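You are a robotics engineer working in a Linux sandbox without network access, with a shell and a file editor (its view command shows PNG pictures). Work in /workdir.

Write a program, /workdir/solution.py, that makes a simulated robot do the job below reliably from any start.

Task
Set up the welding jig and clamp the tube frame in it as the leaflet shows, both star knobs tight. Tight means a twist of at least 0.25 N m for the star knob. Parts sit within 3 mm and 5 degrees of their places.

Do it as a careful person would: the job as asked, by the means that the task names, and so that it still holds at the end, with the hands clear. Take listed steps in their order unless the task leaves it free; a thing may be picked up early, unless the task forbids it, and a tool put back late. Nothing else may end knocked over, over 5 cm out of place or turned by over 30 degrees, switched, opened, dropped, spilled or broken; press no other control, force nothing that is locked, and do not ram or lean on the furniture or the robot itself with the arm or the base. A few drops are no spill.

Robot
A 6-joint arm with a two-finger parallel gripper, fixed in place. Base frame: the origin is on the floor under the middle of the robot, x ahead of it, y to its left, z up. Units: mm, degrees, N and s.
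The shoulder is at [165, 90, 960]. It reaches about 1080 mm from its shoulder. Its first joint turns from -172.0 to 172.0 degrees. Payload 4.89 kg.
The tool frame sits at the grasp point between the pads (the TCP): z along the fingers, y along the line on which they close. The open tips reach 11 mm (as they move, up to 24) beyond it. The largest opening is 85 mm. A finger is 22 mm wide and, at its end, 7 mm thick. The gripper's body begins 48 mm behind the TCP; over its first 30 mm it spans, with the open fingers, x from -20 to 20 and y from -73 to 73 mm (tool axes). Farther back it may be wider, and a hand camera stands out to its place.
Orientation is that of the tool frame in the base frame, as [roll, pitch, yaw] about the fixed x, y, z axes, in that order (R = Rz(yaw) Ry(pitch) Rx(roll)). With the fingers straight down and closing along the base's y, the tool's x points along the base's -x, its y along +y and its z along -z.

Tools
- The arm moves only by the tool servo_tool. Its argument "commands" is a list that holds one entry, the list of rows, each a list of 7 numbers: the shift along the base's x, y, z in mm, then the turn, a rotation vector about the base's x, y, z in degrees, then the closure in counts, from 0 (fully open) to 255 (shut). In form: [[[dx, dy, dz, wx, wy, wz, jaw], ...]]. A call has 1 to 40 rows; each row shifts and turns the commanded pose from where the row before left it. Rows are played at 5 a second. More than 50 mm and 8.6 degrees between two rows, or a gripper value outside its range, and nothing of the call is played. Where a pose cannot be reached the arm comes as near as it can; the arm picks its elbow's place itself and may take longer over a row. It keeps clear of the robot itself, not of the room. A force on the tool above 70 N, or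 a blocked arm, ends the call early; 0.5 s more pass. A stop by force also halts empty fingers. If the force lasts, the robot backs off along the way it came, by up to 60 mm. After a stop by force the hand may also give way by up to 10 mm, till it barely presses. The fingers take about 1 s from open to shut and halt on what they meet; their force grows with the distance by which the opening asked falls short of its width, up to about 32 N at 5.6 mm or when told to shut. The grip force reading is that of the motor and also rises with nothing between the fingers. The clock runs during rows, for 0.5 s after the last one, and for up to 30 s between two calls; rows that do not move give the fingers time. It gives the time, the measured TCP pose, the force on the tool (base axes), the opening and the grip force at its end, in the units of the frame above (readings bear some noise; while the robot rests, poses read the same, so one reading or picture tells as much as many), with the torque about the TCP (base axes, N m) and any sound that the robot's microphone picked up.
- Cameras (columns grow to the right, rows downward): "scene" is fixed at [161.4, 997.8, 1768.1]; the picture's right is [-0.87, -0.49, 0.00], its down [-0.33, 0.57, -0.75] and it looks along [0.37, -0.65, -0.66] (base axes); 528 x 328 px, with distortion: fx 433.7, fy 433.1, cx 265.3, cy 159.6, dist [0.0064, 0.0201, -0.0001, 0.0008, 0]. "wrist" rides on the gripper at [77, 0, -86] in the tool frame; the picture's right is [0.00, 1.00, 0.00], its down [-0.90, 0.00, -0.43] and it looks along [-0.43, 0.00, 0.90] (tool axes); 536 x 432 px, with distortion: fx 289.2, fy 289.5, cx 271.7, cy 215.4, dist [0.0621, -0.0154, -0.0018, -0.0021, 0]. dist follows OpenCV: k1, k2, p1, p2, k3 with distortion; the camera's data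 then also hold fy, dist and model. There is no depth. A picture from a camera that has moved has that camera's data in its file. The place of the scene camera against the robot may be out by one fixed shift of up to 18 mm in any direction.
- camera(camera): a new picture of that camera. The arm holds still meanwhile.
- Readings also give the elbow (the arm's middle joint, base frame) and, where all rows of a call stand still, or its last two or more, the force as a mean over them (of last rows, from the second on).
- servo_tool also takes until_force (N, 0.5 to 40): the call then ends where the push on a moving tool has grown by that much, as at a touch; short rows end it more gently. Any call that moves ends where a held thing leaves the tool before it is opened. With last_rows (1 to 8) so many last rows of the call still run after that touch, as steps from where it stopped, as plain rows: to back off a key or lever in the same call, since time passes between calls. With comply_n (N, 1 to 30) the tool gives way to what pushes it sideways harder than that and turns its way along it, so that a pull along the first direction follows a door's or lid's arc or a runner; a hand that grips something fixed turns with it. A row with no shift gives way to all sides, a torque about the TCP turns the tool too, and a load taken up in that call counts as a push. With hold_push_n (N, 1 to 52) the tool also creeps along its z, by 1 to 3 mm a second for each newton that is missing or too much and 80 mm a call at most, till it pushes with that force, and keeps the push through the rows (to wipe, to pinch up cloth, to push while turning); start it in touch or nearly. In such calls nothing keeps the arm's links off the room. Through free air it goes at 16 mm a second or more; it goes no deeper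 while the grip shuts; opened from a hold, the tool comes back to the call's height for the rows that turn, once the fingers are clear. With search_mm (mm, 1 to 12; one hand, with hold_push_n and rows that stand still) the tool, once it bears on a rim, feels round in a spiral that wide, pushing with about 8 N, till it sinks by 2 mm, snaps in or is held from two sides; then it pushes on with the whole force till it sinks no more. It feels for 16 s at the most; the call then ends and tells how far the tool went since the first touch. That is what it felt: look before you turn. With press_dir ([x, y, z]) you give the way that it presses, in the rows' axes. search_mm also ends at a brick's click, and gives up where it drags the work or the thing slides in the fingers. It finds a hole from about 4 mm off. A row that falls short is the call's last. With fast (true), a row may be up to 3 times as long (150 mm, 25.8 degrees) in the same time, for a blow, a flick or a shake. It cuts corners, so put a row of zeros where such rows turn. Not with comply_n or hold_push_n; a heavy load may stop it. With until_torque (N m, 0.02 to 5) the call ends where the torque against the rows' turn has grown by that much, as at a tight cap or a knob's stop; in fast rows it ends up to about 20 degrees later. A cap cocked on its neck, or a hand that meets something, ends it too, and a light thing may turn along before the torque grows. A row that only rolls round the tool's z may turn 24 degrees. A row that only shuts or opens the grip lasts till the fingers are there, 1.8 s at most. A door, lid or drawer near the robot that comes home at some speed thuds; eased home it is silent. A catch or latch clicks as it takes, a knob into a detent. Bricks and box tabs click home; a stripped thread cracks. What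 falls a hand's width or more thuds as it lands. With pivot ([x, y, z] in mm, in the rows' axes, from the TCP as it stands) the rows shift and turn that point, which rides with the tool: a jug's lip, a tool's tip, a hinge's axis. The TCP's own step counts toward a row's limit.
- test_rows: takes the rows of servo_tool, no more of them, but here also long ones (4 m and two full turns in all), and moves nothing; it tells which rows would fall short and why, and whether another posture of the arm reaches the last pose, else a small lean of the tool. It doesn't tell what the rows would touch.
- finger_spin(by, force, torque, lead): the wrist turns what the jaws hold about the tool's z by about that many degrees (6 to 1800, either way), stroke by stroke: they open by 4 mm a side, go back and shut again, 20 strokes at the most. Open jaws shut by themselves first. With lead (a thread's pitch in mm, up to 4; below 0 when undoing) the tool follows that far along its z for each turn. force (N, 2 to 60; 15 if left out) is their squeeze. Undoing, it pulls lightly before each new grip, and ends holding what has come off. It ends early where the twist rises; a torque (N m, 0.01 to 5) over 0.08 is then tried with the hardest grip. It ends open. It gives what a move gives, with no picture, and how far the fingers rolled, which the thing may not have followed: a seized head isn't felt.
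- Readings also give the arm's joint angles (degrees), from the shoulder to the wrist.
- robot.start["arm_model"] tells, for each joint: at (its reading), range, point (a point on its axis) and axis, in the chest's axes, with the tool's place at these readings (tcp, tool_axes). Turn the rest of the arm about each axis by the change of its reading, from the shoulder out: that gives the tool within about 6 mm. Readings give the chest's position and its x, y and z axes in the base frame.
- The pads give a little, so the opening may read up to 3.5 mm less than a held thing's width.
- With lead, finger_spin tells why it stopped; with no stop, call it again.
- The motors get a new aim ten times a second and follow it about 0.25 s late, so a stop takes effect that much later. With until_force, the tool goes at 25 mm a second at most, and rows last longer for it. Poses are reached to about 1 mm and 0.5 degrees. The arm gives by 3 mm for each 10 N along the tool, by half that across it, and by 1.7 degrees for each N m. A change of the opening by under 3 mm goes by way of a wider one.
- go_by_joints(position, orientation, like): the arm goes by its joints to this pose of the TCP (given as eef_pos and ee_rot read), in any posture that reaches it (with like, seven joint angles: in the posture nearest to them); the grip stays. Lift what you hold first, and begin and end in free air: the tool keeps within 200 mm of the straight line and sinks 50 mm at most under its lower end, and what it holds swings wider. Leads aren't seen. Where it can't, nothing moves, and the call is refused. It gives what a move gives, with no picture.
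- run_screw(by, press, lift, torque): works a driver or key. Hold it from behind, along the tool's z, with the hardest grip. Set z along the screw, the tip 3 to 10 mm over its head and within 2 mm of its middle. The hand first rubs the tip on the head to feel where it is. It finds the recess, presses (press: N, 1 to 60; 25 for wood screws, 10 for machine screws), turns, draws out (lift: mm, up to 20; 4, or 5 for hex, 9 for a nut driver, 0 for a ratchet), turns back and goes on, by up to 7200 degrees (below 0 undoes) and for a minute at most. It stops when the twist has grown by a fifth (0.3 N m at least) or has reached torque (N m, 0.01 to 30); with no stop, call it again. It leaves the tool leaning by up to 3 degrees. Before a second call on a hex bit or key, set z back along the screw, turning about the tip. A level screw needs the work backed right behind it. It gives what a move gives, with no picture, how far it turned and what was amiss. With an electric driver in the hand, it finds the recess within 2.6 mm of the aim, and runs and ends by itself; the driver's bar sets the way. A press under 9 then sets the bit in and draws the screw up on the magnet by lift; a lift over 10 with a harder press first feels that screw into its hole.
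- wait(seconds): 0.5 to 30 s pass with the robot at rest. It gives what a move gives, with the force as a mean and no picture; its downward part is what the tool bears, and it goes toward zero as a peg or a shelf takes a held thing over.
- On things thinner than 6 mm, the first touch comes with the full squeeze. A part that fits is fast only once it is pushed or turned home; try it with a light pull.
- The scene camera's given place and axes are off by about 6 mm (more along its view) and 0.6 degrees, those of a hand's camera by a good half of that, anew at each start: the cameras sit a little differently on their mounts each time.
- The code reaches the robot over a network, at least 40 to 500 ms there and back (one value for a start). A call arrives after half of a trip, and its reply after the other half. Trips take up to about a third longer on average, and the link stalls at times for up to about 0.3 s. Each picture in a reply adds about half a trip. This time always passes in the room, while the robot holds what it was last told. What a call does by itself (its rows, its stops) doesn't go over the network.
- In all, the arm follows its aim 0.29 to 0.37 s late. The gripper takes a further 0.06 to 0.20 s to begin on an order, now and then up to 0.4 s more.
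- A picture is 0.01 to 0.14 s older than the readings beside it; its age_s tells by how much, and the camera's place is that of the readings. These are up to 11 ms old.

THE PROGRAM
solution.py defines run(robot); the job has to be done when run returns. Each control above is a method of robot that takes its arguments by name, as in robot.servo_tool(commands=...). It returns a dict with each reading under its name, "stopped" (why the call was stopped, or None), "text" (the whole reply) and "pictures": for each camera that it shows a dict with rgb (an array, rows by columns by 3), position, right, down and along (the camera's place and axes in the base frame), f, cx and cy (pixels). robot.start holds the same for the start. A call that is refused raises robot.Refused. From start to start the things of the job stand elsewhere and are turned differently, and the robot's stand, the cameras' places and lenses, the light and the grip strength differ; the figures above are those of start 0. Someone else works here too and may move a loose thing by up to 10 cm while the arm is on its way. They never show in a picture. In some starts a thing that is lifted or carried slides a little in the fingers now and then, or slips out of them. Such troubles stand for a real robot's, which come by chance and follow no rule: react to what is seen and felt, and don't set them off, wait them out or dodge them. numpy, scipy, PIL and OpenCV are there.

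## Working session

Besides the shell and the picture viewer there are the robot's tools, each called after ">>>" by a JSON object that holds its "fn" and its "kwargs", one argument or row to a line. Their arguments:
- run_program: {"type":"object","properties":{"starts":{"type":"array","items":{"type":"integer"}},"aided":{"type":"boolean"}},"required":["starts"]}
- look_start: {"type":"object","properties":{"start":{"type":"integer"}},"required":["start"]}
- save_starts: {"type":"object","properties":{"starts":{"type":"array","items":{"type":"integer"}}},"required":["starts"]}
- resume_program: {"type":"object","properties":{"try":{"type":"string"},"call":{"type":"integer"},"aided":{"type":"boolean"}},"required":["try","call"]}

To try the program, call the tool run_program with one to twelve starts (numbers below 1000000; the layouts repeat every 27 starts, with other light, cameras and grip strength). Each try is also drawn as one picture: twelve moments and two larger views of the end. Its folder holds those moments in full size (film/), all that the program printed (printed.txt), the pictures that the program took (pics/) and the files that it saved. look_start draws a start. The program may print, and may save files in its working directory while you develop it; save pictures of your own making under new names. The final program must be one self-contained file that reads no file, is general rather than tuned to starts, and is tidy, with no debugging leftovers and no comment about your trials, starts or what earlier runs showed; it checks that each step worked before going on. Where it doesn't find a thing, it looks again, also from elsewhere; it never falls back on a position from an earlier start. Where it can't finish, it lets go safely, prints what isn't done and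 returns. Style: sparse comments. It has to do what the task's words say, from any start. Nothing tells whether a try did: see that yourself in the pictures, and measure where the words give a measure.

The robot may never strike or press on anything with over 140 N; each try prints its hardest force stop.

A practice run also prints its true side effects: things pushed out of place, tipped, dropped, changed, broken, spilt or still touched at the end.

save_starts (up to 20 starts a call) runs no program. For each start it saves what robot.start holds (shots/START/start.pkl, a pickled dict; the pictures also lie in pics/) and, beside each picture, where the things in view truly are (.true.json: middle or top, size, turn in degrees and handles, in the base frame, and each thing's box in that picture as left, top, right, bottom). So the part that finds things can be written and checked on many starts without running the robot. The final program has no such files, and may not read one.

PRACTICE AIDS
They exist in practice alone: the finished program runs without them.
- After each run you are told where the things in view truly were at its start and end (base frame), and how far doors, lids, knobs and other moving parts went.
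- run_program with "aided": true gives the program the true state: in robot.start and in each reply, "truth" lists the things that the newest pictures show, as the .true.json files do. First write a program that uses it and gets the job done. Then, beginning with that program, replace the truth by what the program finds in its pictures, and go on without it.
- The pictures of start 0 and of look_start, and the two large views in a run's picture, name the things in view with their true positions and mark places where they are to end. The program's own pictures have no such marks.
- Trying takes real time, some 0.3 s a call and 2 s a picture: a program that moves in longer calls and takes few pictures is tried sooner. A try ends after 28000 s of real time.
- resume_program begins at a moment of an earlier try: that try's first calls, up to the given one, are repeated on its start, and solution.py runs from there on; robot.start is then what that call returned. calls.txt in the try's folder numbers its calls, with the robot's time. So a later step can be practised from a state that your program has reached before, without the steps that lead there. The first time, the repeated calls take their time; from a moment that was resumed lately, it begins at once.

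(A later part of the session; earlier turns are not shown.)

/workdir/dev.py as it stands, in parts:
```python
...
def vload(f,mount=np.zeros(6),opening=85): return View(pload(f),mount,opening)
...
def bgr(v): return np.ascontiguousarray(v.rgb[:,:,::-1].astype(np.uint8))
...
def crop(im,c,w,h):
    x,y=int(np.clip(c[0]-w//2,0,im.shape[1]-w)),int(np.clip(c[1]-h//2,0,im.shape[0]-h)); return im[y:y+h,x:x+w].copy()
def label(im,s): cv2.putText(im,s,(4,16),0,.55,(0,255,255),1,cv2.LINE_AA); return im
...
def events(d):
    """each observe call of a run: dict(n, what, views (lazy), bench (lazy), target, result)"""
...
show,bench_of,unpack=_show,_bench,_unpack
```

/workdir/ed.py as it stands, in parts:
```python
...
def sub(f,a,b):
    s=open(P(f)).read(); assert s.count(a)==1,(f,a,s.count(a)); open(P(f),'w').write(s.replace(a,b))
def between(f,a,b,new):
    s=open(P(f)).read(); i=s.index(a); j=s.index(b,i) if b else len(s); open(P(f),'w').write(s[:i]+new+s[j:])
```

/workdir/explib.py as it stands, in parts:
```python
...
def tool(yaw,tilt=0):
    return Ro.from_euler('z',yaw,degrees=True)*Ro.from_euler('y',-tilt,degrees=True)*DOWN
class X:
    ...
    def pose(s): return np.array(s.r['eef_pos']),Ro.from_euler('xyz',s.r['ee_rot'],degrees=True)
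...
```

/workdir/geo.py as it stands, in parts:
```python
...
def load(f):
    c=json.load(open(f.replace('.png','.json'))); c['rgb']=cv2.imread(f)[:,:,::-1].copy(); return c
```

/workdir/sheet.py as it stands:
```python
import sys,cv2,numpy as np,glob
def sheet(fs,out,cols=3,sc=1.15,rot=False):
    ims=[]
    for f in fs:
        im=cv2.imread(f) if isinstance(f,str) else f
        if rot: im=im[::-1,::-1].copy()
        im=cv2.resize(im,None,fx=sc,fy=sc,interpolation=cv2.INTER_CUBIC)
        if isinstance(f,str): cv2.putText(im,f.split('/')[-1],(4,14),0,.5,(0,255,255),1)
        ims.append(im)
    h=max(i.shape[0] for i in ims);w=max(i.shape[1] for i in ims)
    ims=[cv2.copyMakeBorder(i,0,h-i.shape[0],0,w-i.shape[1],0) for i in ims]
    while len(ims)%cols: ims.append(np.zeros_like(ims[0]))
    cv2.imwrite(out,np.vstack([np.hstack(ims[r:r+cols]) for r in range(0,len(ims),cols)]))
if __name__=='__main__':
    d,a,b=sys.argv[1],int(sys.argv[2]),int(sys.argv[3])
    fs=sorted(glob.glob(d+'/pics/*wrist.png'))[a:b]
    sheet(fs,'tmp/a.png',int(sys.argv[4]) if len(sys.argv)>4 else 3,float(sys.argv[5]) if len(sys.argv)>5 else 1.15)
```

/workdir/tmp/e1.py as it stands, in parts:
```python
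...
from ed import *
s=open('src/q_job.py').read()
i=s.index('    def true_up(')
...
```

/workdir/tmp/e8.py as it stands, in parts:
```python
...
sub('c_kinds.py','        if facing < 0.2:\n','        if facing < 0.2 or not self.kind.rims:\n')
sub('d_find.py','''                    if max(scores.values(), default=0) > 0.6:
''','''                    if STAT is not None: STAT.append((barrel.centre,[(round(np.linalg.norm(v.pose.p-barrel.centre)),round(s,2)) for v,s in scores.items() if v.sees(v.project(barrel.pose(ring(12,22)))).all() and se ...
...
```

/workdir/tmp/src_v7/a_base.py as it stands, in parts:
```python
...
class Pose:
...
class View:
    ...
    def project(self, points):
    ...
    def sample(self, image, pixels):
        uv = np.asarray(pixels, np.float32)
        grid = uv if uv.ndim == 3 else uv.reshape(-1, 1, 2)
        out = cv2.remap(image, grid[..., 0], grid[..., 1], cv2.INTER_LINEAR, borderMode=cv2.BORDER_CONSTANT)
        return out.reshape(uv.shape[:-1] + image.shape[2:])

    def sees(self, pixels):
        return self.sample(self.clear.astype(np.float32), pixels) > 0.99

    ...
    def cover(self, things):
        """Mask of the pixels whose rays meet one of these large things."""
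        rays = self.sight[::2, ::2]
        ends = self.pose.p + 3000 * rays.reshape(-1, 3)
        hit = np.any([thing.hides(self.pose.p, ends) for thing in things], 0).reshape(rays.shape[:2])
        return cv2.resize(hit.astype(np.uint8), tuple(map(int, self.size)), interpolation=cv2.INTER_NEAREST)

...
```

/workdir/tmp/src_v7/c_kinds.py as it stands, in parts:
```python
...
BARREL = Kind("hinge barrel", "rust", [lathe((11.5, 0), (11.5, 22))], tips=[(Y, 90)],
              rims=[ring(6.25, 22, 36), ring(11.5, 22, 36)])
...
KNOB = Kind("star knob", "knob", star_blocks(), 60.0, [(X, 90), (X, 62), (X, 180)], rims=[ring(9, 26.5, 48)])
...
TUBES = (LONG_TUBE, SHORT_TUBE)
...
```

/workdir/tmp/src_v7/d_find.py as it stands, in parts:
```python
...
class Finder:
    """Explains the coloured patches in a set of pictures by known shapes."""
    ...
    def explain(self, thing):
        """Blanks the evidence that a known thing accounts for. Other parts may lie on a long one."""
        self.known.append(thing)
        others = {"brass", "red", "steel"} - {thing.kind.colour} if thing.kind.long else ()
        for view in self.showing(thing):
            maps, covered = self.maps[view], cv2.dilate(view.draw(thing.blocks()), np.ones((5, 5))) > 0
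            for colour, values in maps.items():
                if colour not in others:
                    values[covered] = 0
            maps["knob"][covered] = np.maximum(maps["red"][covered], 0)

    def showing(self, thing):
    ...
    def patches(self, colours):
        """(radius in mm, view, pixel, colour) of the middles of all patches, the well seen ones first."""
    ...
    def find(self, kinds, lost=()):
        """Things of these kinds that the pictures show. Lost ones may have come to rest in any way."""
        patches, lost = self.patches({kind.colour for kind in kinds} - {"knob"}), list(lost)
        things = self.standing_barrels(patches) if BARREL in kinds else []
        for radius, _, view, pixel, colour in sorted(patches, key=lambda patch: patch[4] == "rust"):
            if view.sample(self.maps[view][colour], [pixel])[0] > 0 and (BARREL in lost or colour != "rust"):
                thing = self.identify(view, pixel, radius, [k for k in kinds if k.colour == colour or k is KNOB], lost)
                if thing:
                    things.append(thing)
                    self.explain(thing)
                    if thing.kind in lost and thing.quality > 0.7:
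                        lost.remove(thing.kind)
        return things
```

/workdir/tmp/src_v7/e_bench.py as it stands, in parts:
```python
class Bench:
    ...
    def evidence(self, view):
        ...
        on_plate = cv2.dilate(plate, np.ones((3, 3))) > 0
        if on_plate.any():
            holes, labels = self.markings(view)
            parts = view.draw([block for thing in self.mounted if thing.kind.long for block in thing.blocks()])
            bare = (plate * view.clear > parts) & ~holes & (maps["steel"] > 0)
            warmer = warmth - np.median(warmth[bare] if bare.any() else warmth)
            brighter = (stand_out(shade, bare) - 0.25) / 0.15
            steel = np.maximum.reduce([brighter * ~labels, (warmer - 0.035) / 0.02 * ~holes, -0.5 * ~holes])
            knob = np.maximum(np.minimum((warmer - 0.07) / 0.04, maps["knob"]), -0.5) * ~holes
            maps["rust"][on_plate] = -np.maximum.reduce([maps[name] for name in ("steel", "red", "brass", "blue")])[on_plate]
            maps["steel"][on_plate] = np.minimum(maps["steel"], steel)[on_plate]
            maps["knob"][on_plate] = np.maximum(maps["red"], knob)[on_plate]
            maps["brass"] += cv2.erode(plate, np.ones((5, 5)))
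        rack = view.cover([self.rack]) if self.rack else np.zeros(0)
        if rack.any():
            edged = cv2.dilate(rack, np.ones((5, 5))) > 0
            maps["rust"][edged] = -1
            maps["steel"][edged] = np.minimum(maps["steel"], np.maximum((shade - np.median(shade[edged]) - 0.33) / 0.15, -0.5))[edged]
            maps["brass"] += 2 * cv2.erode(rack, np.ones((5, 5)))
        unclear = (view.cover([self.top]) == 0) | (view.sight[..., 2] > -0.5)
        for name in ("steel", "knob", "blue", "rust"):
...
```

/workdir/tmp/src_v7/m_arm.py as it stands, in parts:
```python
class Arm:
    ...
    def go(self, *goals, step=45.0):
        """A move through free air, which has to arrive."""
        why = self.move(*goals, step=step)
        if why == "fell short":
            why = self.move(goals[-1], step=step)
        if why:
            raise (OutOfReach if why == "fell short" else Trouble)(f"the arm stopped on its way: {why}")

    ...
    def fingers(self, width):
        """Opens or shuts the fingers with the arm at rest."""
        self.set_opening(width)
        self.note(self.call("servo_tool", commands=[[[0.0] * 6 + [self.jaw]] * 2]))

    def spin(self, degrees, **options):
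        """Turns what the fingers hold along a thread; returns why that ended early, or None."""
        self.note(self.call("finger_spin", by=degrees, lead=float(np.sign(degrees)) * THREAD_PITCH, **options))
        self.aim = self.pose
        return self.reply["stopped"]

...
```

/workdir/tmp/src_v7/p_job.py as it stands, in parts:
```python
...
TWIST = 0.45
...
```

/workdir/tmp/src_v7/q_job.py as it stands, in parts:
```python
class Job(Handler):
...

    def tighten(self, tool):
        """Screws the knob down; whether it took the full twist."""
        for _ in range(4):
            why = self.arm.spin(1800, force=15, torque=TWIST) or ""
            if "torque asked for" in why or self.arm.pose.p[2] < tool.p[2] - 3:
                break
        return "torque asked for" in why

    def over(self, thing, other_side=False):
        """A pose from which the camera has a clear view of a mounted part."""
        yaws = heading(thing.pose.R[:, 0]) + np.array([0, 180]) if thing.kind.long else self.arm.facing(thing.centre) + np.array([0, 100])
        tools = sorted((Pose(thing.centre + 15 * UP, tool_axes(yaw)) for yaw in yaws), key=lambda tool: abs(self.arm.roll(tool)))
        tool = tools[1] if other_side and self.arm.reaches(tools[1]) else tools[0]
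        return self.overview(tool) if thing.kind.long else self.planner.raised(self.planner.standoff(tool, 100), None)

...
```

```bash
cd /workdir && cat > t58.py <<'EOF'
from dev import *
import sys
d='021_start118'
P=np.array([671,-38,810.])
ims=[]
for e in events(d):
    if e['n']<520: continue
    for k,f,st in e['cams']:
        v=vload(f,np.array(st['mount']),st['opening'])
        px=v.project(P[None])[0]
        if v.sees(px[None])[0]:
            B=bench_of(st); F=Finder(B,[v],B.mounted)
            m=F.maps[v]['knob']; ev=cv2.cvtColor(((m+1)*127).astype(np.uint8),cv2.COLOR_GRAY2BGR)
            a=np.hstack([crop(bgr(v),px,100,100),crop(ev,px,100,100)])
            ims.append(label(cv2.resize(a,None,fx=2,fy=2),f"{e['n']}/{k} {np.linalg.norm(v.pose.p-P):.0f}"))
print(len(ims))
ims=ims[:24]
while len(ims)%4: ims.append(ims[0]*0)
cv2.imwrite('tmp/a.png',np.vstack([np.hstack(ims[i:i+4]) for i in range(0,len(ims),4)]))
EOF
rm -f tmp/a.png; timeout 500 python t58.py
```

```text
58
```

View /workdir/tmp/a.png

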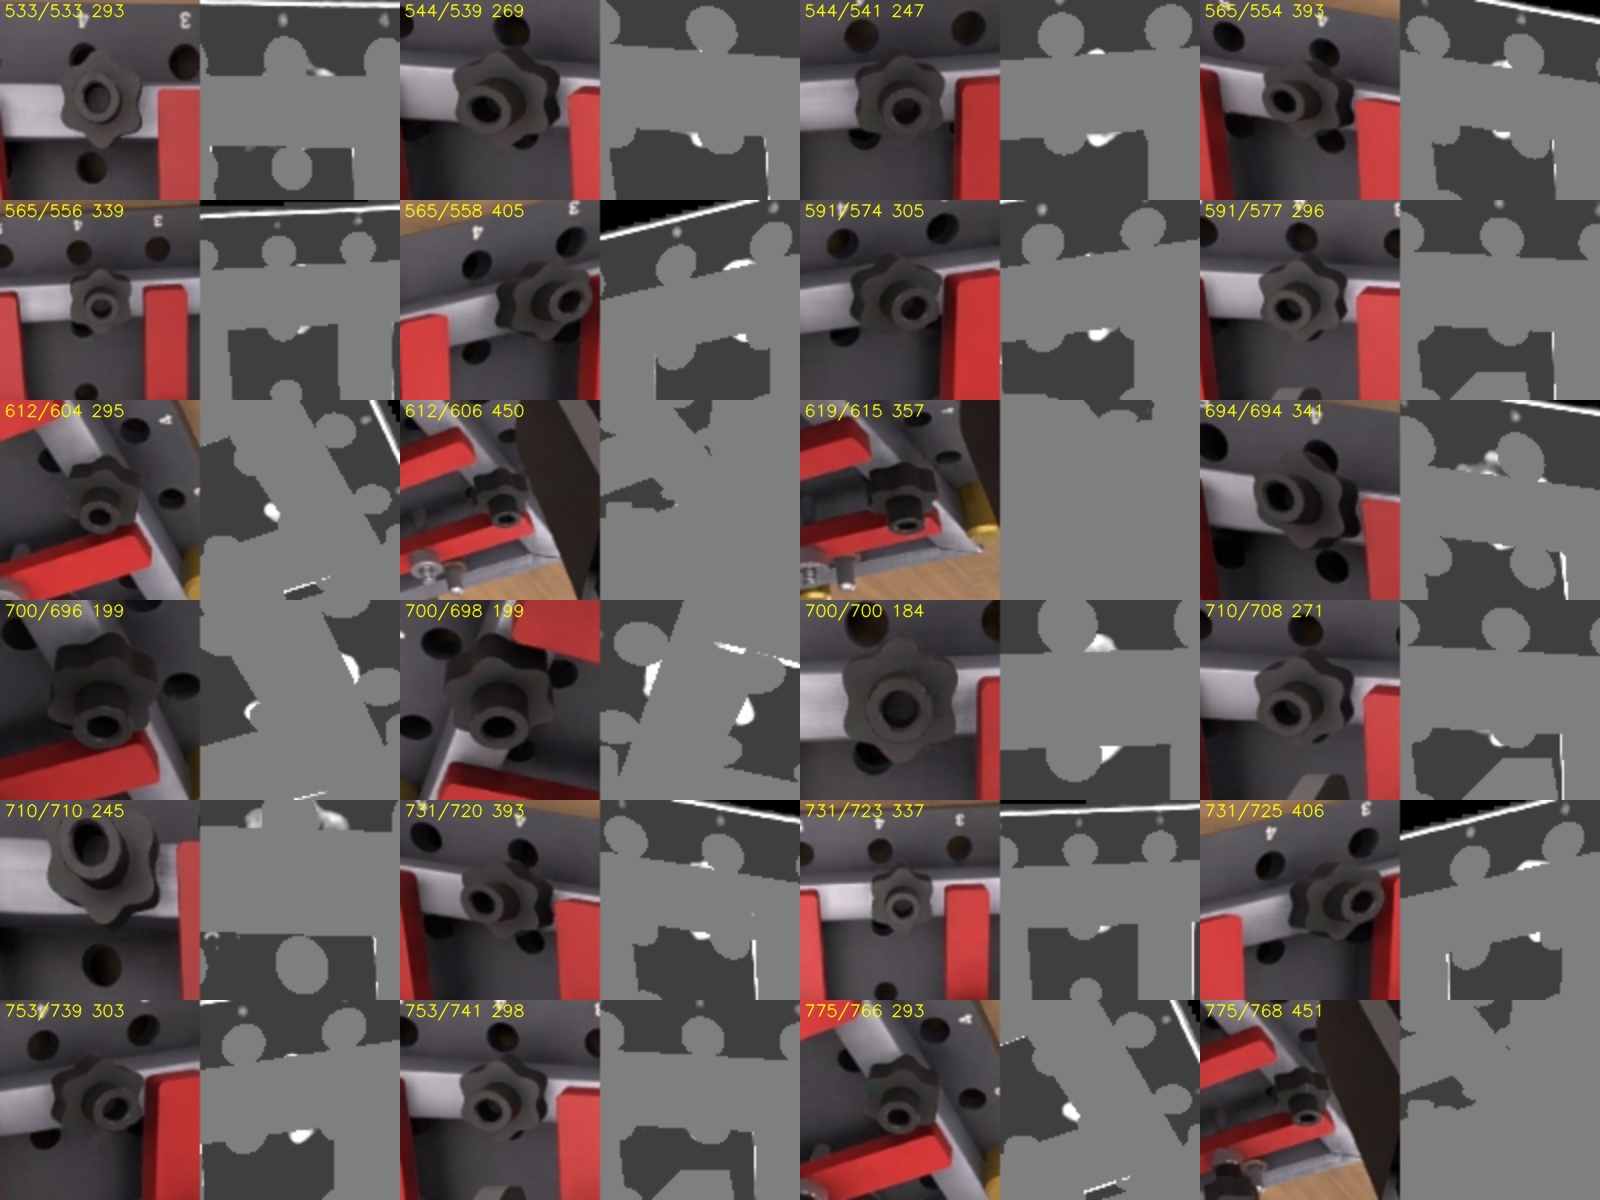

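```bash
cd /workdir && grep -n "def draw" -A22 src/a_base.py; cat ed.py; cat t30.py par.sh; cat > t59.py <<'EOF'
from dev import *
d='021_start118'
P=np.array([671,-38,810.])
ims=[]
for e in events(d):
    if e['n'] not in (533,544,700,710): continue
    for k,f,st in e['cams']:
        v=vload(f,np.array(st['mount']),st['opening'])
        px=v.project(P[None])[0]
        if v.sees(px[None])[0]:
            c=cv2.GaussianBlur(v.rgb,(0,0),0.8)+4; w=np.log(c[...,0]/c[...,2]); g=np.log(c[...,1]/c[...,2])
            B=bench_of(st); pl=(v.cover([B.plate])*v.clear>v.cover(B.mounted))
            f=lambda x: cv2.cvtColor(np.clip(128+(x-np.median(x[pl]))*1000,0,255).astype(np.uint8),cv2.COLOR_GRAY2BGR)
            a=np.hstack([crop(x,px,130,130) for x in (bgr(v),f(w),f(g))])
            ims.append(label(cv2.resize(a,None,fx=2,fy=2),f"{e['n']}/{k}"))
ims=ims[:8]
cv2.imwrite('tmp/a.png',np.vstack([np.hstack(ims[i:i+2]) for i in range(0,len(ims),2)]))
EOF
rm -f tmp/a.png; timeout 500 python t59.py
```

```text
205:    def draw(self, blocks):
206-        """Mask of the pixels that these convex blocks cover."""
207-        mask = np.zeros(self.rgb.shape[:2], np.uint8)
208-        for block in blocks:
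209-            hull = cv2.convexHull(np.round(self.project(block) * 16).astype(np.int32))
210-            cv2.fillConvexPoly(mask, hull, 1, shift=4)
211-        return mask
212-
213-    def edges(self, pixels, normals, reach, image=None, steepest=np.inf):
214-        """Offset along each normal to the strongest colour step within reach, and that step's strength.
215-
216-        With steepest at 0, only steps from light to dark count.
217-        """
218-        steps = np.arange(-reach - 1.0, reach + 1.01, 0.25)
219-        lines = pixels[:, None] + normals[:, None] * steps[None, :, None]
220-        values = self.sample(self.rgb if image is None else image, lines)
221-        slope = ndimage.gaussian_filter1d(values.reshape(len(pixels), len(steps), -1), 2.5, axis=1, order=1)
222-        strength = 4 * np.linalg.norm(np.minimum(slope, steepest), axis=2)
223-        best = 4 + np.argmax((strength * np.exp(-0.25 * (steps / reach) ** 2))[:, 4:-4], axis=1)
224-        i = np.arange(len(pixels))
225-        before, at, after = strength[i, best - 1], strength[i, best], strength[i, best + 1]
226-        bend = before - 2 * at + after
227-        offset = steps[best] + 0.25 * np.clip(0.5 * (before - after) / np.minimum(bend, -1e-6), -1, 1)
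def P(f): return '/workdir/'+(f if f.startswith(('dev','build','summ')) else 'src/'+f)
def sub(f,a,b):
    s=open(P(f)).read(); assert s.count(a)==1,(f,a,s.count(a)); open(P(f),'w').write(s.replace(a,b))
def between(f,a,b,new):
    s=open(P(f)).read(); i=s.index(a); j=s.index(b,i) if b else len(s); open(P(f),'w').write(s[:i]+new+s[j:])
# replay observes: t30.py RUN[:n,n..] ... ; env W=study|search|inspect
from dev import *
import sys
sh=lambda s:re.sub(r'(\d\d)\.\d(?=[],])',r'\1',s).replace(', ',',')
ims=[]
for a in sys.argv[1:]:
    d,_,ns=a.partition(':'); d=d if '_' in d else '014_start'+d
    for e in events(d):
        if ns and str(e['n']) not in ns.split(',') or not ns and e['what'] not in os.environ.get('W','study'): continue
        V,B,f=setup(e); t=time.time(); old=list(B.loose)
        new=B.observe(V,focus=f if e['what']=='inspect' else None); gone=[x for x in old if x not in B.loose]
        if os.environ.get('Q') and not new and not gone and e['result']=='[]': continue
        print(d[9:],e['n'],e['what'][:3],len(V),f'{time.time()-t:.0f}s',sh(show(new)),'GONE '+sh(show(gone)) if gone else '','| was',sh(e['result'])[:90] if not os.environ.get('NW') else '',flush=True)
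        for x in new[:1] if ns else ():
            for v in V[-3:]:
                w=300 if not x.kind.long else 600
                ims.append(label(cv2.resize(crop(overlay(v,[x]),2*v.project(x.centre),w,w),(280,280),interpolation=cv2.INTER_AREA),f"{d[9:]}:{e['n']}"))
if ims: sheet(ims,os.environ.get('O','tmp/a.png'),6,1)
#!/bin/bash
# par.sh "args1" "args2" : two t30 replays in parallel, pictures stacked in tmp/a.png
export OMP_NUM_THREADS=1 OPENBLAS_NUM_THREADS=1
rm -f tmp/a.png tmp/p1.png tmp/p2.png
O=tmp/p1.png timeout ${T:-560} python -u t30.py $1 > tmp/o1.txt 2>&1 &
O=tmp/p2.png timeout ${T:-560} python -u t30.py $2 > tmp/o2.txt 2>&1
wait; cat tmp/o1.txt tmp/o2.txt
python -c "
import cv2,numpy as np,os
a=[cv2.imread(f) for f in ('tmp/p1.png','tmp/p2.png') if os.path.exists(f)]
if a: cv2.imwrite('tmp/a.png',np.vstack(a))"
```

View /workdir/tmp/a.png

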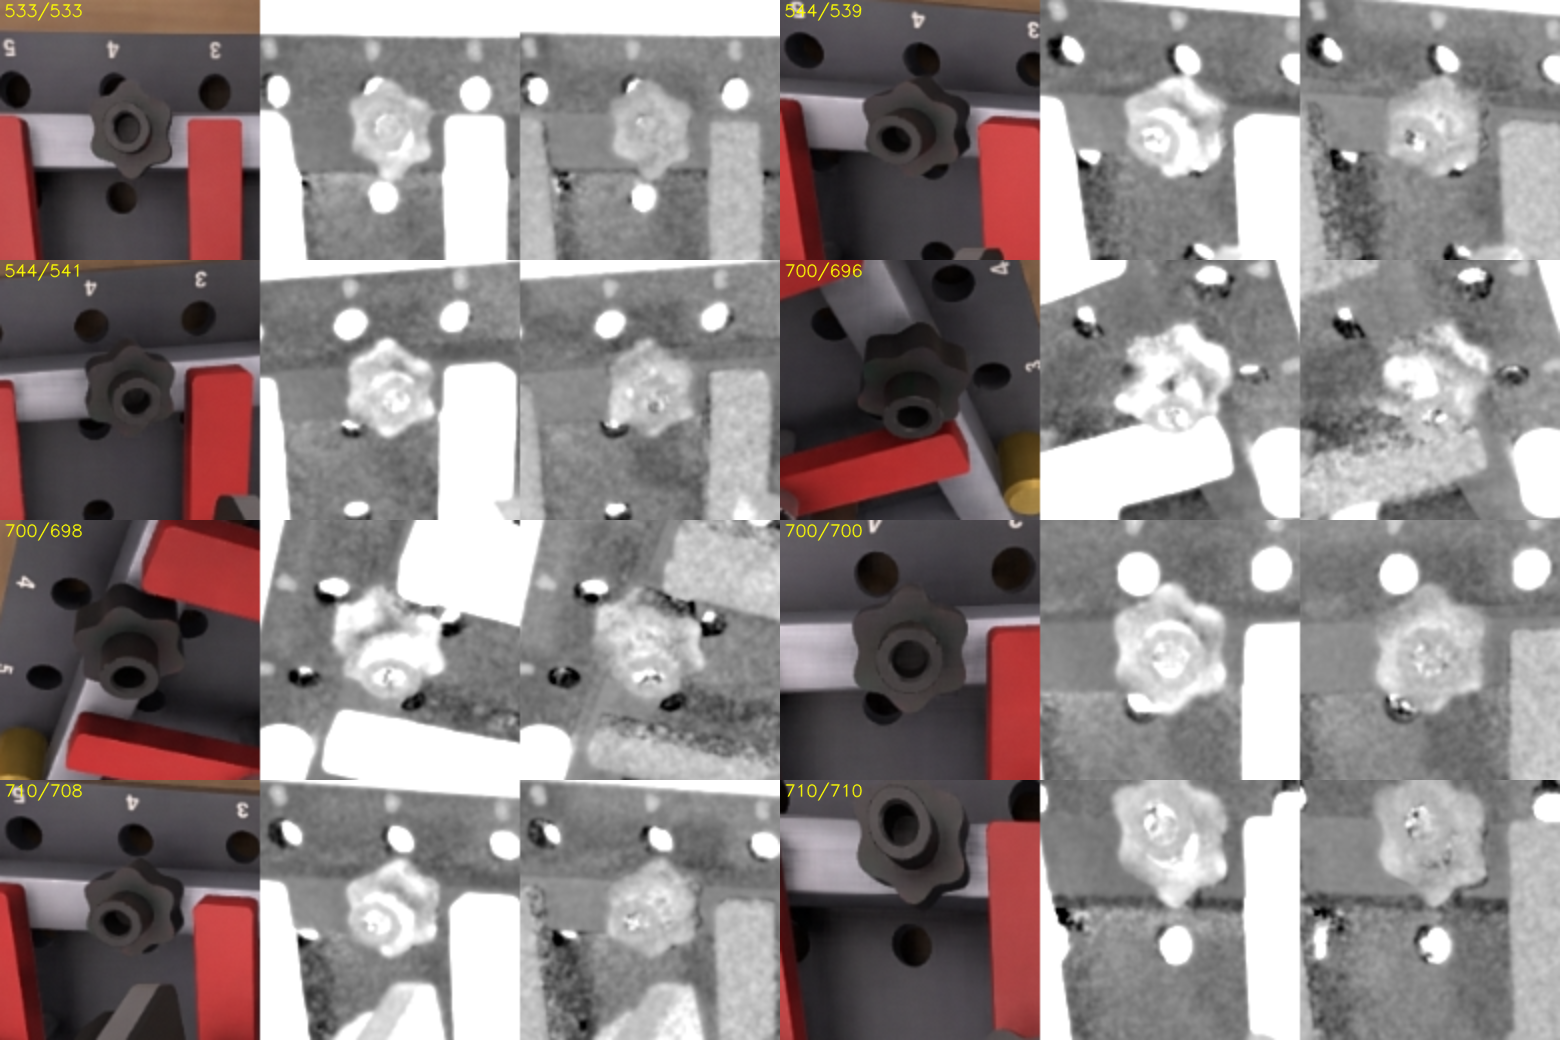

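```bash
cd /workdir && python - <<'EOF'
from ed import *
sub('e_bench.py','''            knob = np.maximum(np.minimum((warmer - 0.07) / 0.04, maps["knob"]), -0.5) * ~holes
''','''            knob = np.maximum(np.minimum((warmer - 0.05) / 0.03, maps["knob"]), -0.5) * (~holes | (parts > 0))
''')
sub('e_bench.py','''            maps["knob"][on_plate] = np.maximum(maps["red"], knob)[on_plate]
''','''            maps["knob"] = np.where(on_plate | (parts > 0), np.maximum(maps["red"], knob), maps["knob"]).astype(np.float32)
''')
sub('d_find.py','''        others = {"brass", "red", "steel"} - {thing.kind.colour} if thing.kind.long else ()
''','''        others = {"brass", "red", "steel"} - {thing.kind.colour} if thing.kind.long else set()
        if thing.kind in TUBES and thing in self.bench.mounted:
            others.add("knob")
''')
sub('d_find.py','''            maps["knob"][covered] = np.maximum(maps["red"][covered], 0)
''','''            np.copyto(maps["knob"], maps["red"], where=covered & (maps["red"] > 0))
''')
sub('d_find.py','''        patches, lost = self.patches({kind.colour for kind in kinds} - {"knob"}), list(lost)
''','''        patches, lost = self.patches({kind.colour for kind in kinds if kind is not KNOB or KNOB in lost}), list(lost)
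''')
sub('d_find.py','''        for radius, _, view, pixel, colour in sorted(patches, key=lambda patch: patch[4] == "rust"):
            if view.sample(self.maps[view][colour], [pixel])[0] > 0 and (BARREL in lost or colour != "rust"):
''','''        faint = {"knob": KNOB, "rust": BARREL}
        for radius, _, view, pixel, colour in sorted(patches, key=lambda patch: patch[4] in faint):
            if view.sample(self.maps[view][colour], [pixel])[0] > 0 and (colour not in faint or faint[colour] in lost):
''')
between('q_job.py','    def tighten','    def over','''    def tighten(self, tool):
        """Screws the knob down; whether it took the full twist. Till the thread has a good hold, the fingers go back wide open."""
        arm = self.arm
        for _ in range(2):
            arm.spin(120, force=15)
            arm.fingers(self.width + 20)
            arm.go(Pose(np.r_[tool.p[:2], arm.pose.p[2]], tool.R))
        for _ in range(4):
            why = arm.spin(1800, force=15, torque=TWIST) or ""
            if "torque asked for" in why or arm.opening < self.width / 2 or arm.pose.p[2] < tool.p[2] - 3:
                break
        return "torque asked for" in why

''')
EOF
./par.sh "021_start118:533,544,694,700" "021_start118:565,710,799,898"; grep -n "fingers rolled" runs/021_start112/log.txt | cut -c1-700 | head -4; python - <<'EOF'
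import pickle
R=pickle.load(open('runs/021_start118/rec.pkl','rb')); print(R['start']['arm_model']['range'])
EOF
```

```text
118 533 sea 1 3s [star knob@[670,-38,810]ax[-0.0,-0.0,-1.0]q0.62]  | was []
118 544 sea 5 15s [star knob@[670,-38,810]ax[0.0,0.0,-1.0]q0.68]  | was []
118 694 sea 1 3s [star knob@[806,114,790]ax[0.03,1.0,0.0]q0.87]  | was [star knob@[670,-38,810]ax[0.0,-0.0,-1.0]q0.66]
118 700 stu 3 4s [star knob@[670,-38,810]ax[0.0,-0.0,-1.0]q0.69]  | was []
118 565 sea 10 19s [star knob@[670,-38,810]ax[0.0,-0.0,-1.0]q0.65]  | was []
118 710 sea 5 19s [star knob@[670,-38,810]ax[-0.0,0.0,-1.0]q0.69]  | was []
118 799 sea 1 5s [star knob@[670,-38,810]ax[0.0,0.0,-1.0]q0.62]  | was []
118 898 sea 1 1s [star knob@[670,-38,810]ax[0.0,-0.0,-1.0]q0.70]  | was []
1134:454 finge n0 d[0.0, 0.0, 0.0] j0 by=1800 lead=1.5 force=15 torque=0.45 -> t1029 [649.8, 250.0, 856.7] [179.4, 0.6, 35.5] F[0.1, -0.8, -1.3] M[0.01, -0.01, -0.02] o54.0  'time: 1028.9\neef_pos: [649.8, 250.0, 856.7]\nee_rot: [179.4, 0.6, 35.5]\nforce: [0.1, -0.8, -1.3]\nmean force: [-0.06, 0.04, 0.05]\nmoment: [0.01, -0.01, -0.02]\nopening: 54.0\ngrip_force: 0.0\njoint angles: [11.2, 29.7, 0.0, 96.1, 125.6, 90.8, 155.7]\nelbow: [262.0, 48.0, 1331.7]\nchest position: [-0.0, 0.1, 960.0]\nchest axes: [[1.0, 0.0, 0.0], [0.0, 1.0, 0.0], [0.0, 0.0, 1.0]]\nfingers rolled: 1060.0\nstrokes: 7'
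1135:455 finge n0 d[0.0, 0.0, 0.0] j0 by=1800 lead=1.5 force=15 torque=0.45 -> t1093 [650.4, 249.9, 855.4] [-179.0, 0.3, 112.0] F[0.2, -0.2, 0.3] M[-0.03, 0.01, 0.02] o54.0 the twist at the wrist rose to the torque asked for 'time: 1093.4\neef_pos: [650.4, 249.9, 855.4]\nee_rot: [-179.0, 0.3, 112.0]\nforce: [0.2, -0.2, 0.3]\nmean force: [-0.22, 0.12, -0.01]\nmoment: [-0.03, 0.01, 0.02]\nopening: 54.0\ngrip_force: 0.0\njoint angles: [11.1, 30.1, 0.0, 95.6, 124.8, 90.5, 79.1]\nelbow: [267.1, 51.1, 1328.6]\nchest position: [-0.0, 0.1, 960.0]\nchest axes: [[1.0, 0.0, 0.0], [0.0, 1.0, 0.0], [0.0, 0.0, 1.0]]\nfingers rolled: 663.0\nstrokes: 6\nstopped: the twist at the wrist rose to the torque ask
1217:493 finge n0 d[0.0, 0.0, 0.0] j0 by=1800 lead=1.5 force=15 torque=0.45 -> t1244 [649.3, 149.9, 856.8] [179.3, -0.2, 30.5] F[0.1, 0.3, -0.6] M[-0.02, 0.0, 0.02] o54.3  'time: 1244.4\neef_pos: [649.3, 149.9, 856.8]\nee_rot: [179.3, -0.2, 30.5]\nforce: [0.1, 0.3, -0.6]\nmean force: [-0.28, 0.25, 0.08]\nmoment: [-0.02, 0.0, 0.02]\nopening: 54.3\ngrip_force: 0.1\njoint angles: [1.7, 25.8, 0.0, 102.8, 129.1, 90.5, 151.2]\nelbow: [244.6, 11.0, 1341.8]\nchest position: [-0.0, 0.1, 960.0]\nchest axes: [[1.0, 0.0, 0.0], [0.0, 1.0, 0.0], [0.0, 0.0, 1.0]]\nfingers rolled: 1050.0\nstrokes: 7'
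1218:494 finge n0 d[0.0, 0.0, 0.0] j0 by=1800 lead=1.5 force=15 torque=0.45 -> t1310 [650.1, 150.3, 855.0] [-179.7, 0.7, 96.0] F[-0.6, 0.2, 0.3] M[0.0, -0.01, 0.01] o54.3 the twist at the wrist rose to the torque asked for 'time: 1310.2\neef_pos: [650.1, 150.3, 855.0]\nee_rot: [-179.7, 0.7, 96.0]\nforce: [-0.6, 0.2, 0.3]\nmean force: [-0.08, 0.14, -0.04]\nmoment: [0.0, -0.01, 0.01]\nopening: 54.3\ngrip_force: 0.1\njoint angles: [1.8, 26.3, 0.0, 102.1, 128.2, 90.7, 85.8]\nelbow: [246.4, 12.9, 1340.9]\nchest position: [-0.0, 0.1, 960.0]\nchest axes: [[1.0, 0.0, 0.0], [0.0, 1.0, 0.0], [0.0, 0.0, 1.0]]\nfingers rolled: 663.0\nstrokes: 6\nstopped: the twist at the wrist rose to the torque asked f
[[-170.0, 170.0], [-95.0, 112.0], [0.0, 0.0], [2.0, 164.0], [-66.0, 273.0], [-170.0, 170.0], [-175.0, 175.0]]
```

View /workdir/tmp/a.png

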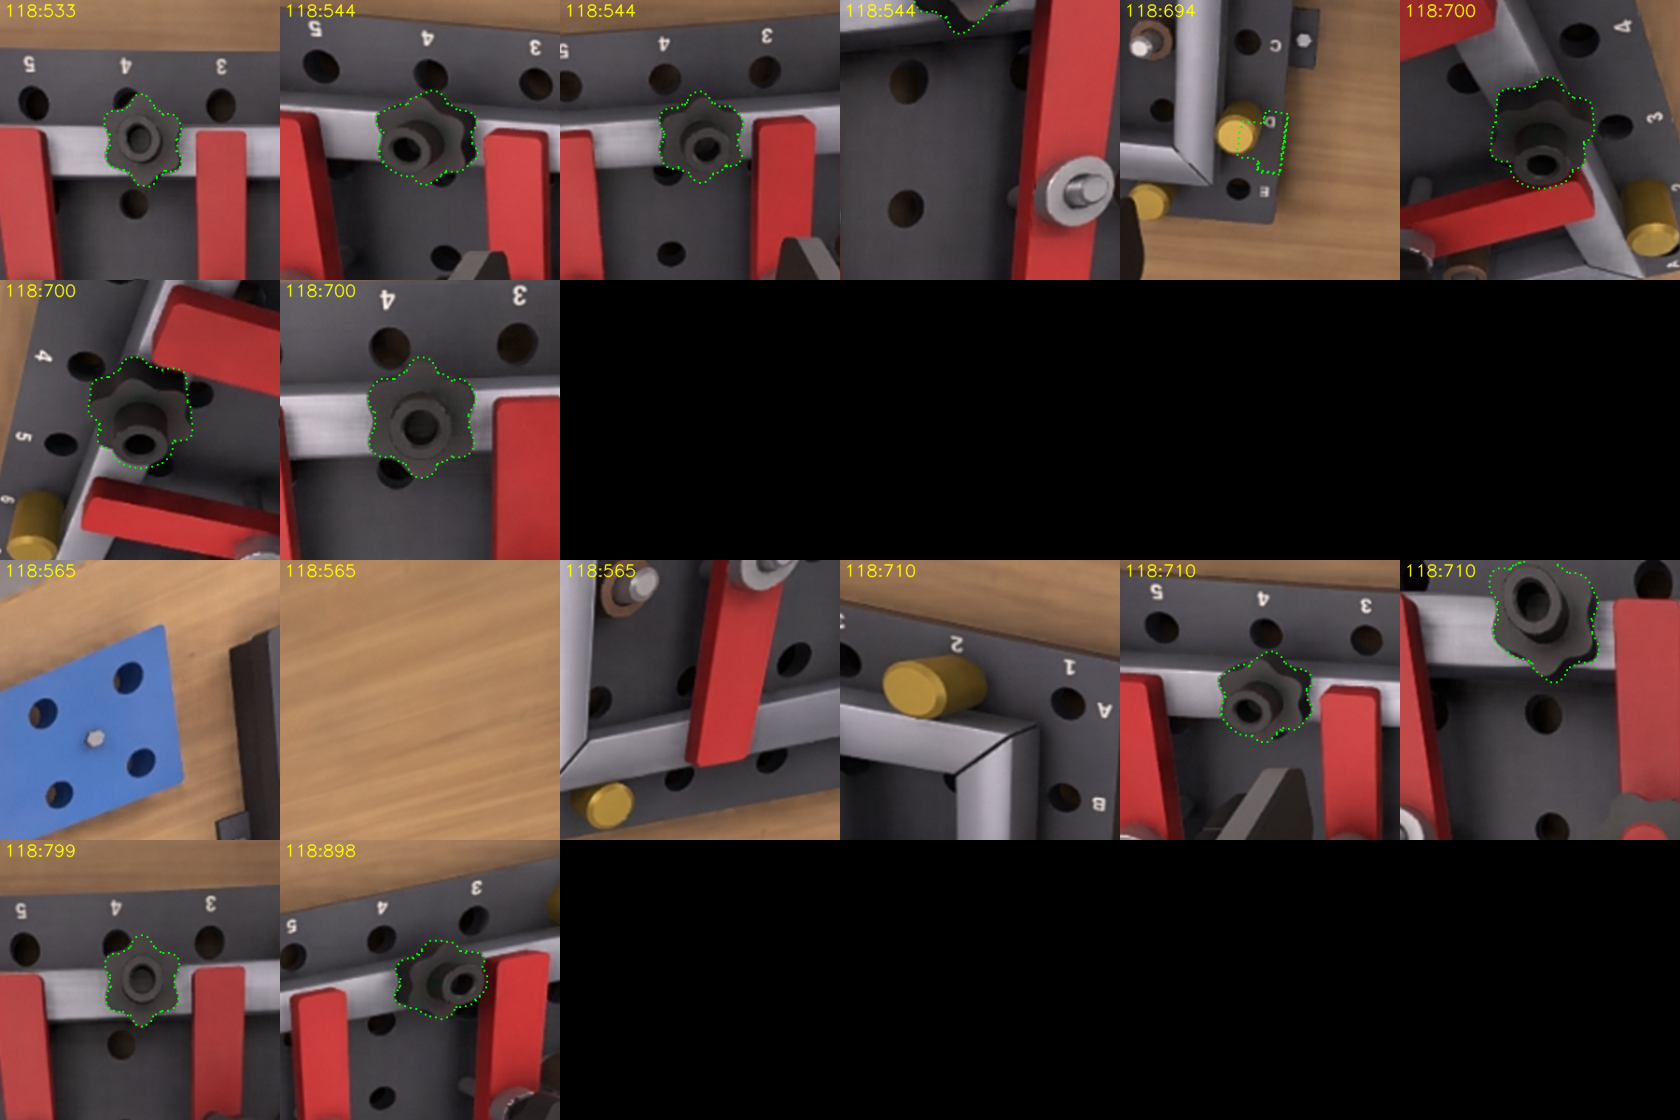

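```bash
cd /workdir && cat src/n_plan.py
```

```text
# For each kind: the width between the pads, the height of the gripped spot, and how far the tips pass that spot.
HOLDS = {STOP: (24.8, 38, 12), LOCATOR: (11.4, 56.5, 9.5), BARREL: (23, 15, 7), WASHER: (24, 6, 4.5), KNOB: (37, 20, 9),
         CLAMP: (25, 7, 5.5), LONG_TUBE: (25, 14, 10), SHORT_TUBE: (25, 14, 10)}
HAND_BACK = [box((20, 105), (-30, 30), (-140, -68)), lathe((46, -78), (46, -190)), lathe((75, -190), (75, -310))]
WRIST_ROOM = (90, 65)


@dataclass
class Grip:
    """A way to hold a part: the tool's pose in the part's frame, the part's axis that is pinched, and a cost."""
    tool: Pose
    across: np.ndarray
    width: float
    cost: float


def side_grips(kind, rough, shift, flip):
    """Grips on the part's sides, as it is mounted."""
    width, height, depth = HOLDS[kind]
    height, tip = 44 if kind is LOCATOR and rough else height, tip_reach(width)
    tips = box((-11, 11), (-width / 2 - 7, width / 2 + 7), (tip,))
    contact = box(shift + np.arange(-10, 11, 4) if kind.long else (0,), (0,), np.arange(kind.height, 2 * height - kind.height, -0.5))
    widest = (60 if kind.long else 180) if rough else 0 if kind is KNOB else 30
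    for lean, side in itertools.product(np.arange(-widest, widest + 1, 7.5), (0, -8, 8, -16, 16) if kind.long and rough else (0,)):
        axes = tool_axes(flip, lean) @ turn(X, side)
        deepest = Pose(np.array([shift, 0, height]) - axes[:, 2] * (tip - depth), axes)
        least = max(deepest(tips)[:, 2].min() - 0.9, -9) / axes[2, 2] if abs(lean) < 63 else 0
        for less in max(least, 0) + np.arange(0, depth + 3 * (abs(lean) > 117), 2.5):
            tool = deepest.moved(-less * axes[:, 2])
            x, _, z = tool.inverse()(contact).T
            overlap = np.sum((np.abs(x) < 9.5) & (z < tip - 2)) / 2
            if overlap >= 3.5:
                yield Grip(tool, Y, width, abs(shift) / (12 if kind.long else 8) + less / 3 + abs(side) / 2 + 3 / overlap)


def end_grips(kind, shift, flip):
    """Grips on the top and the underside of a part that lies on its side."""
    for lean, past, roll in itertools.product(np.arange(-45, 46, 15) if kind.long else (0,),
                                              (7, 3, -1, -4) if kind.height < 30 else (7, 3), (90, -90)):
        axes = turn(X, roll) @ tool_axes(flip, lean)
        tool = Pose(kind.middle + shift * X - axes[:, 2] * (tip_reach(kind.height) - past), axes)
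        yield Grip(tool, UP, kind.height, 3 + kind.height / 15 + abs(shift) / 12 - past / 5)


def hub_grip():
    """A grip on the hub of a knob that lies upside down."""
    axes = tool_axes(0, 180)
    return Grip(Pose((10 - tip_reach(22)) * UP, axes), Y, 22, 4.0)


@functools.cache
def grips(kind, rough):
    """Ways to hold this kind. Rough ones only serve to bring it nearer or to stand it up."""
    shifts = np.arange(-1, 1.1, 1 / 3) * kind.high[0] * (0.7 if rough else 0.2) if kind.long else (0, -4, 4, -7, 7)
    ways = [hub_grip()] if rough and kind is KNOB else []
    for shift, flip in itertools.product(shifts, (0, 180) if kind.period == 360 else (0,)):
        ways += itertools.chain(side_grips(kind, rough, shift, flip), end_grips(kind, shift, flip) if rough else ())
    return ways


def tilts(ways, poses):
    """For each grip and each pose of the part, the fingers' angle from straight down; 180 where a pad would be under it."""
    ups = np.array([pose.R[2] for pose in poses]).T
    slant = np.abs([grip.across for grip in ways] @ ups)
    angles = np.degrees(np.arccos(np.clip([-grip.tool.R[:, 2] for grip in ways] @ ups, -1, 1)))
    return np.where(slant < slant.min(1, keepdims=True) + 0.1, angles, 180.0)


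@functools.cache
def symmetries(kind, step=15):
    """Motions of the part that leave its shape in place."""
    spins = [turn(UP, yaw) for yaw in np.arange(0, 360, kind.period or step)]
    flips = [np.eye(3)] if kind in ONE_WAY_UP else [np.eye(3), turn(Y, 180)]
    return [Pose(kind.middle - flip @ spin @ kind.middle, flip @ spin) for flip in flips for spin in spins]


@functools.cache
def hand(opening):
    return Kind("hand", None, hand_blocks(opening) + HAND_BACK, spacing=100.0)


@dataclass
class Plan:
    """Where the tool takes a part and where it leaves it."""
    grip: Grip
    pick: Pose
    put: Pose
    open_to_pick: float
    open_to_leave: float
    cost: float


class Planner:
    """Chooses grips and ways that keep the hand clear of everything else."""

    def __init__(self, arm, bench):
        self.arm, self.bench = arm, bench
        self.failed = []
        side = [box(np.arange(-300, 561, 30), (y,), np.arange(0, 300, 30)) for y in (-730, 730)]
        self.walls = bench.jig(np.vstack(side + [box((560,), np.arange(-720, 721, 30), np.arange(0, 500, 30))]))
        self.tall = np.vstack([bench.leaflet.cloud(), self.walls])

    def obstacles(self, near, without=None):
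        points = np.vstack([thing.cloud() for thing in self.bench.things() if thing is not without] + [self.walls])
        offset = points - near
        reach = np.where(offset[:, 2] < -40, 0, 150 + 1.5 * np.maximum(offset[:, 2], 0))
        return points[np.hypot(offset[:, 0], offset[:, 1]) < reach]

    def standoff(self, tool, back=75.0):
        """The pose from which the tool comes in along its fingers."""
        return tool.moved(-back * tool.R[:, 2])

    def wrist_clear(self, tool):
        """Whether the forearm's end and the wrist keep off the bench and all that is on it."""
        bench, joints = self.bench, self.arm.joints(tool)
        things = bench.things() + [bench.top] if joints[0, 2] < bench.table + 200 else [bench.leaflet]
        return all(thing.gap(joint[None], room) >= room for joint, room in zip(joints, WRIST_ROOM) for thing in things)

    def clearance(self, tool, held, most):
        """How far hand and load keep from the leaflet and the walls, counted up to most."""
        load = [Thing(held.kind, tool @ held.pose)] if held else []
        return min(thing.gap(self.tall, most) for thing in [Thing(hand(85), tool)] + load)

    def roomy(self, tool):
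        return self.clearance(tool, None, 40) >= 40 and self.wrist_clear(tool)

    def covered(self, thing):
        """Whether a tube or a clamp keeps this thing from being lifted."""
        return any(Thing(thing.kind, thing.pose.moved(rise * UP)).gap(other.cloud()) < -3
                   for other in self.bench.mounted + self.bench.loose if other.kind.long and other is not thing
                   for rise in (10, 20, 30))

    def stance(self, tool, width, points, play):
        """(cost, opening) of the hand at this pose, or None. play lists how much wider the fingers may open."""
        shut = Thing(hand(width), tool)
        if shut.bottom < self.bench.table + 0.6 or not self.arm.reaches(tool) or not self.arm.reaches(self.standoff(tool)):
            return None
        tight = shut.gap(points)
        if tight < 0.8 or any(np.linalg.norm(tool.p - bad.p) < 3 and np.abs(tool.R - bad.R).max() < 0.2 for bad in self.failed):
            return None
        if not self.wrist_clear(tool) or not self.wrist_clear(self.standoff(tool)):
            return None
        options = []
        for i, wider in enumerate(play):
            opened = Thing(hand(width + wider), tool)
            room = min(tight, opened.gap(points))
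            if room > 0.8 and opened.bottom > self.bench.table + 0.3:
                options.append((i + max(5 - room, 0) ** 2 / 3 + max(10 - room, 0) / 10, width + wider))
            if options and room > tight - 1:
                break
        if not options:
            return None
        cost, opening = min(options)
        return cost + max(self.arm.stretch(tool) - 0.96, 0) * 70, opening

    def best_stance(self, grip, poses, angles, points, play):
        """(cost, opening, tool pose) of the best way to have this grip on the part in one of these poses, or None."""
        tools = [(pose @ grip.tool, angle) for pose, angle in zip(poses, angles) if angle < 63]
        options = [(angle / 15 + (self.arm.roll(tool) / 130) ** 2, tool) for tool, angle in tools]
        best = None
        for cost, tool in sorted(options, key=lambda option: option[0]):
            if best and best[0] < cost + 0.3:
                break
            stance = self.stance(tool, grip.width, points, play)
            if stance and (best is None or cost + stance[0] < best[0]):
                best = cost + stance[0], stance[1], tool
        return best

    def plan(self, thing, goal, rough=False, limit=np.inf, ignore=None, picks=None):
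        """The best way to bring this thing to the goal pose in one grip, or None. picks keeps the stances tried on it."""
        kind, ways, picks = thing.kind, grips(thing.kind, rough), {} if picks is None else picks
        spins = symmetries(STOP if kind is KNOB else kind)
        starts = [thing.pose @ s for s in (spins if rough else symmetries(kind))]
        ends = [goal @ s for s in spins]
        here, there = self.obstacles(thing.centre, ignore or thing), self.obstacles(goal.p, ignore or thing)
        first, last = tilts(ways, starts), tilts(ways, ends)
        least = [grip.cost for grip in ways] + (first.min(1) + last.min(1)) / 15
        least[np.maximum(first.min(1), last.min(1)) > 63] = np.inf
        best = None
        for i in np.argsort(least, kind="stable"):
            if least[i] >= (best.cost - 1.0 if best else limit):
                break
            if i not in picks:
                picks[i] = self.best_stance(ways[i], starts, first[i], here, (14, 10, 7))
            pick = picks[i]
            put = pick and self.best_stance(ways[i], ends, last[i], there, (8, 5))
            if put and (best is None or ways[i].cost + pick[0] + put[0] < best.cost):
                best = Plan(ways[i], pick[2], put[2], pick[1], put[1], ways[i].cost + pick[0] + put[0])
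        return best

    def correction(self, thing, goal):
        """A plan for the small move from where the thing is to this pose, or None."""
        plan = self.plan(thing, thing.pose)
        if plan:
            plan.put = goal @ thing.pose.inverse() @ plan.pick
        return plan

    def free_places(self, thing, rest, count):
        """Poses of the thing on the bench top in this rest, within easy reach and away from all else."""
        bench, kind = self.bench, thing.kind
        others = cKDTree(np.vstack([other.cloud()[:, :2] for other in bench.things() if other is not thing]))
        spots = bench.jig(box(np.arange(-130, 151, 20), np.arange(-560, 561, 20), (-PLATE_HEIGHT,)))
        spots = spots[[not any(solid.covers(spot) for solid in bench.solids) for spot in spots]]
        away = np.linalg.norm((spots - self.arm.base)[:, :2], axis=1)
        detour = np.linalg.norm(spots - thing.centre, axis=1)
        options = []
        for yaw in np.arange(0, 360, 30) if kind.long or abs(rest[2, 2]) < 0.9 else (0,):
            axes = turn(UP, yaw) @ rest
            points = spots[:, None] + (kind.core[:30] - kind.middle) @ axes.T
            on_bench = bench.jig.inverse()(points)[..., :2]
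            to_edge = np.minimum(on_bench - BENCH_TOP.low[:2], BENCH_TOP.high[:2] - on_bench).min((1, 2))
            room = np.minimum(others.query(points[..., :2], distance_upper_bound=200)[0].min(1), to_edge / 2)
            score = np.where(room > 25, np.minimum(room, 70) - np.abs(away - 630) / 6 - detour / 40, -np.inf)
            for _ in range(count):
                i = np.argmax(score)
                origin = spots[i] - axes @ kind.middle * [1, 1, 0] - UP * (kind.corners @ axes[2]).min()
                options += [(score[i], Pose(origin, axes))] * int(score[i] > -np.inf)
                score[np.linalg.norm(spots - spots[i], axis=1) < 90] = -np.inf
        return [pose for _, pose in sorted(options, key=lambda option: -option[0])]

    def cheapest(self, thing, places, picks, usable=None):
        """Which of these places, if usable, the thing is most easily brought to; or None."""
        best, limit = None, 16
        for place in places:
            plan = self.plan(thing, place, True, limit - 1, picks=picks)
            if plan and (best is None or plan.cost < limit) and (usable is None or usable(Thing(thing.kind, place))):
                best, limit = place, min(plan.cost, limit)
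        return best

    def stopover(self, thing, goal=None):
        """Where to put a thing so that it gets a step nearer to standing upright within reach of the goal, or None."""
        kind, picks = thing.kind, {}
        if self.covered(thing) or not self.plan(thing, thing.pose, True, 15, picks=picks):
            return None
        to_goal = lambda moved: not (goal and thing.upright) or self.plan(moved, goal, False, 6, thing)
        to_stand = lambda moved: self.plan(moved, Pose(np.r_[moved.centre[:2], self.bench.table]), True, 14, thing)
        best = self.cheapest(thing, self.free_places(thing, kind.rests[0], 4)[:12], picks, to_goal)
        if not best and not thing.upright and kind.height < 26:
            best = self.cheapest(thing, [place for angle in (32, -32) for place in self.free_places(thing, turn(X, angle), 1)], picks)
        if not best and not thing.upright and not kind.long:
            best = self.cheapest(thing, self.free_places(thing, kind.rests[1], 2), picks, to_stand)
        if not best and self.bench.on_jig(thing):
            best = self.cheapest(thing, self.free_places(thing, thing.pose.R, 1)[::3], picks)
        return best

    def dragging(self, thing):
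        """(tool pose, shift) with which the finger tips draw the thing to where it has the most room, or None."""
        around = self.obstacles(thing.centre, thing)
        points, facing = around[around[:, 2] > thing.bottom + 3], self.arm.facing(thing.centre)
        room = lambda shift: Thing(thing.kind, thing.pose.moved(shift)).gap(points, 25)
        least, shares = min(room(np.zeros(3)), 0) - 0.5, (0.2, 0.4, 0.7, 1)
        shifts = [far * level(yaw) for yaw in range(0, 360, 15) for far in (12, 22, 35)]
        shifts = [shift for shift in shifts
                  if self.bench.top.covers(thing.centre + shift, -15) and all(room(share * shift) > least for share in shares)]
        axes = [tool_axes(facing + swing, lean) for lean in (0, 15, 30) for swing in (0, 90, -90, 45, -45)]
        tools = [Pose(np.r_[thing.centre[:2], thing.top] - tip_reach(0) * R[:, 2], R) for R in axes]
        tools = [tool for tool in tools if self.stance(tool, 0, around, (0,))]
        for shift in sorted(shifts, key=lambda shift: shift @ level(facing) / 35 - room(shift)):
            for tool in tools:
                if all(Thing(hand(0), tool.moved(share * shift - 2 * UP)).gap(around) > 1 for share in shares):
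                    return tool, shift
        return None

    def parking(self, held, width):
        """A plan that leaves the load, as it is held now, on a free part of the bench top; or None."""
        grip = Grip(held.pose.inverse(), held.pose.R[1], width, 0.0)
        thing = Thing(held.kind, self.arm.pose @ held.pose)
        for rest in held.kind.rests:
            for place in self.free_places(thing, rest, 3):
                ends = [place.moved(3 * UP) @ s for s in symmetries(held.kind)]
                put = self.best_stance(grip, ends, tilts([grip], ends)[0], self.obstacles(place.p), (8, 5))
                if put:
                    return Plan(grip, self.arm.pose, put[2], width, put[1], put[0])
        return None

    def raised(self, tool, held):
        """This pose lifted till hand and load pass over the parts."""
        points = np.vstack([hand(30).corners] + (held.blocks() if held else []))
        tallest = max(thing.top for thing in self.bench.things() if thing is not self.bench.leaflet)
        lowest = min(tool(points)[:, 2].min(), self.arm.joints(tool)[0, 2] + 10 - WRIST_ROOM[0])
        return self.arm.within_reach(tool.moved(UP * max(tallest + 18 - lowest, 0)))

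    def way(self, goal, held=None):
        """Poses that lead to goal over the parts and past the leaflet.

        held is the load in the tool's frame; it is not carried along the bench's front edge.
        """
        start, end = self.raised(self.arm.aim, held), self.raised(goal, held)
        inward = self.bench.jig.R[:, 0]
        too_near = (self.bench.jig.p - start.p) @ inward - 40
        detours = [[start.moved(too_near * inward)], []] if held and 20 < too_near < np.linalg.norm(end.p - start.p) else [[]]
        for pull in (60, 130, 200):
            first, last = start.moved(-pull * inward), end.moved(-pull * inward)
            detours += [[first], [last], [first, last]]

        def room(goals):
            poses = self.arm.route(goals)
            if not all(self.arm.reaches(pose, 0.998) for pose in poses):
                return -1.0
            return min(self.clearance(pose, held, 25) for pose in poses)

        options = [[start] + detour + [end, goal] for detour in detours]
        enough = min(room([start]), 25.0) - 1
        return next((goals for goals in options if room(goals) > enough), None) or max(options, key=room)
```

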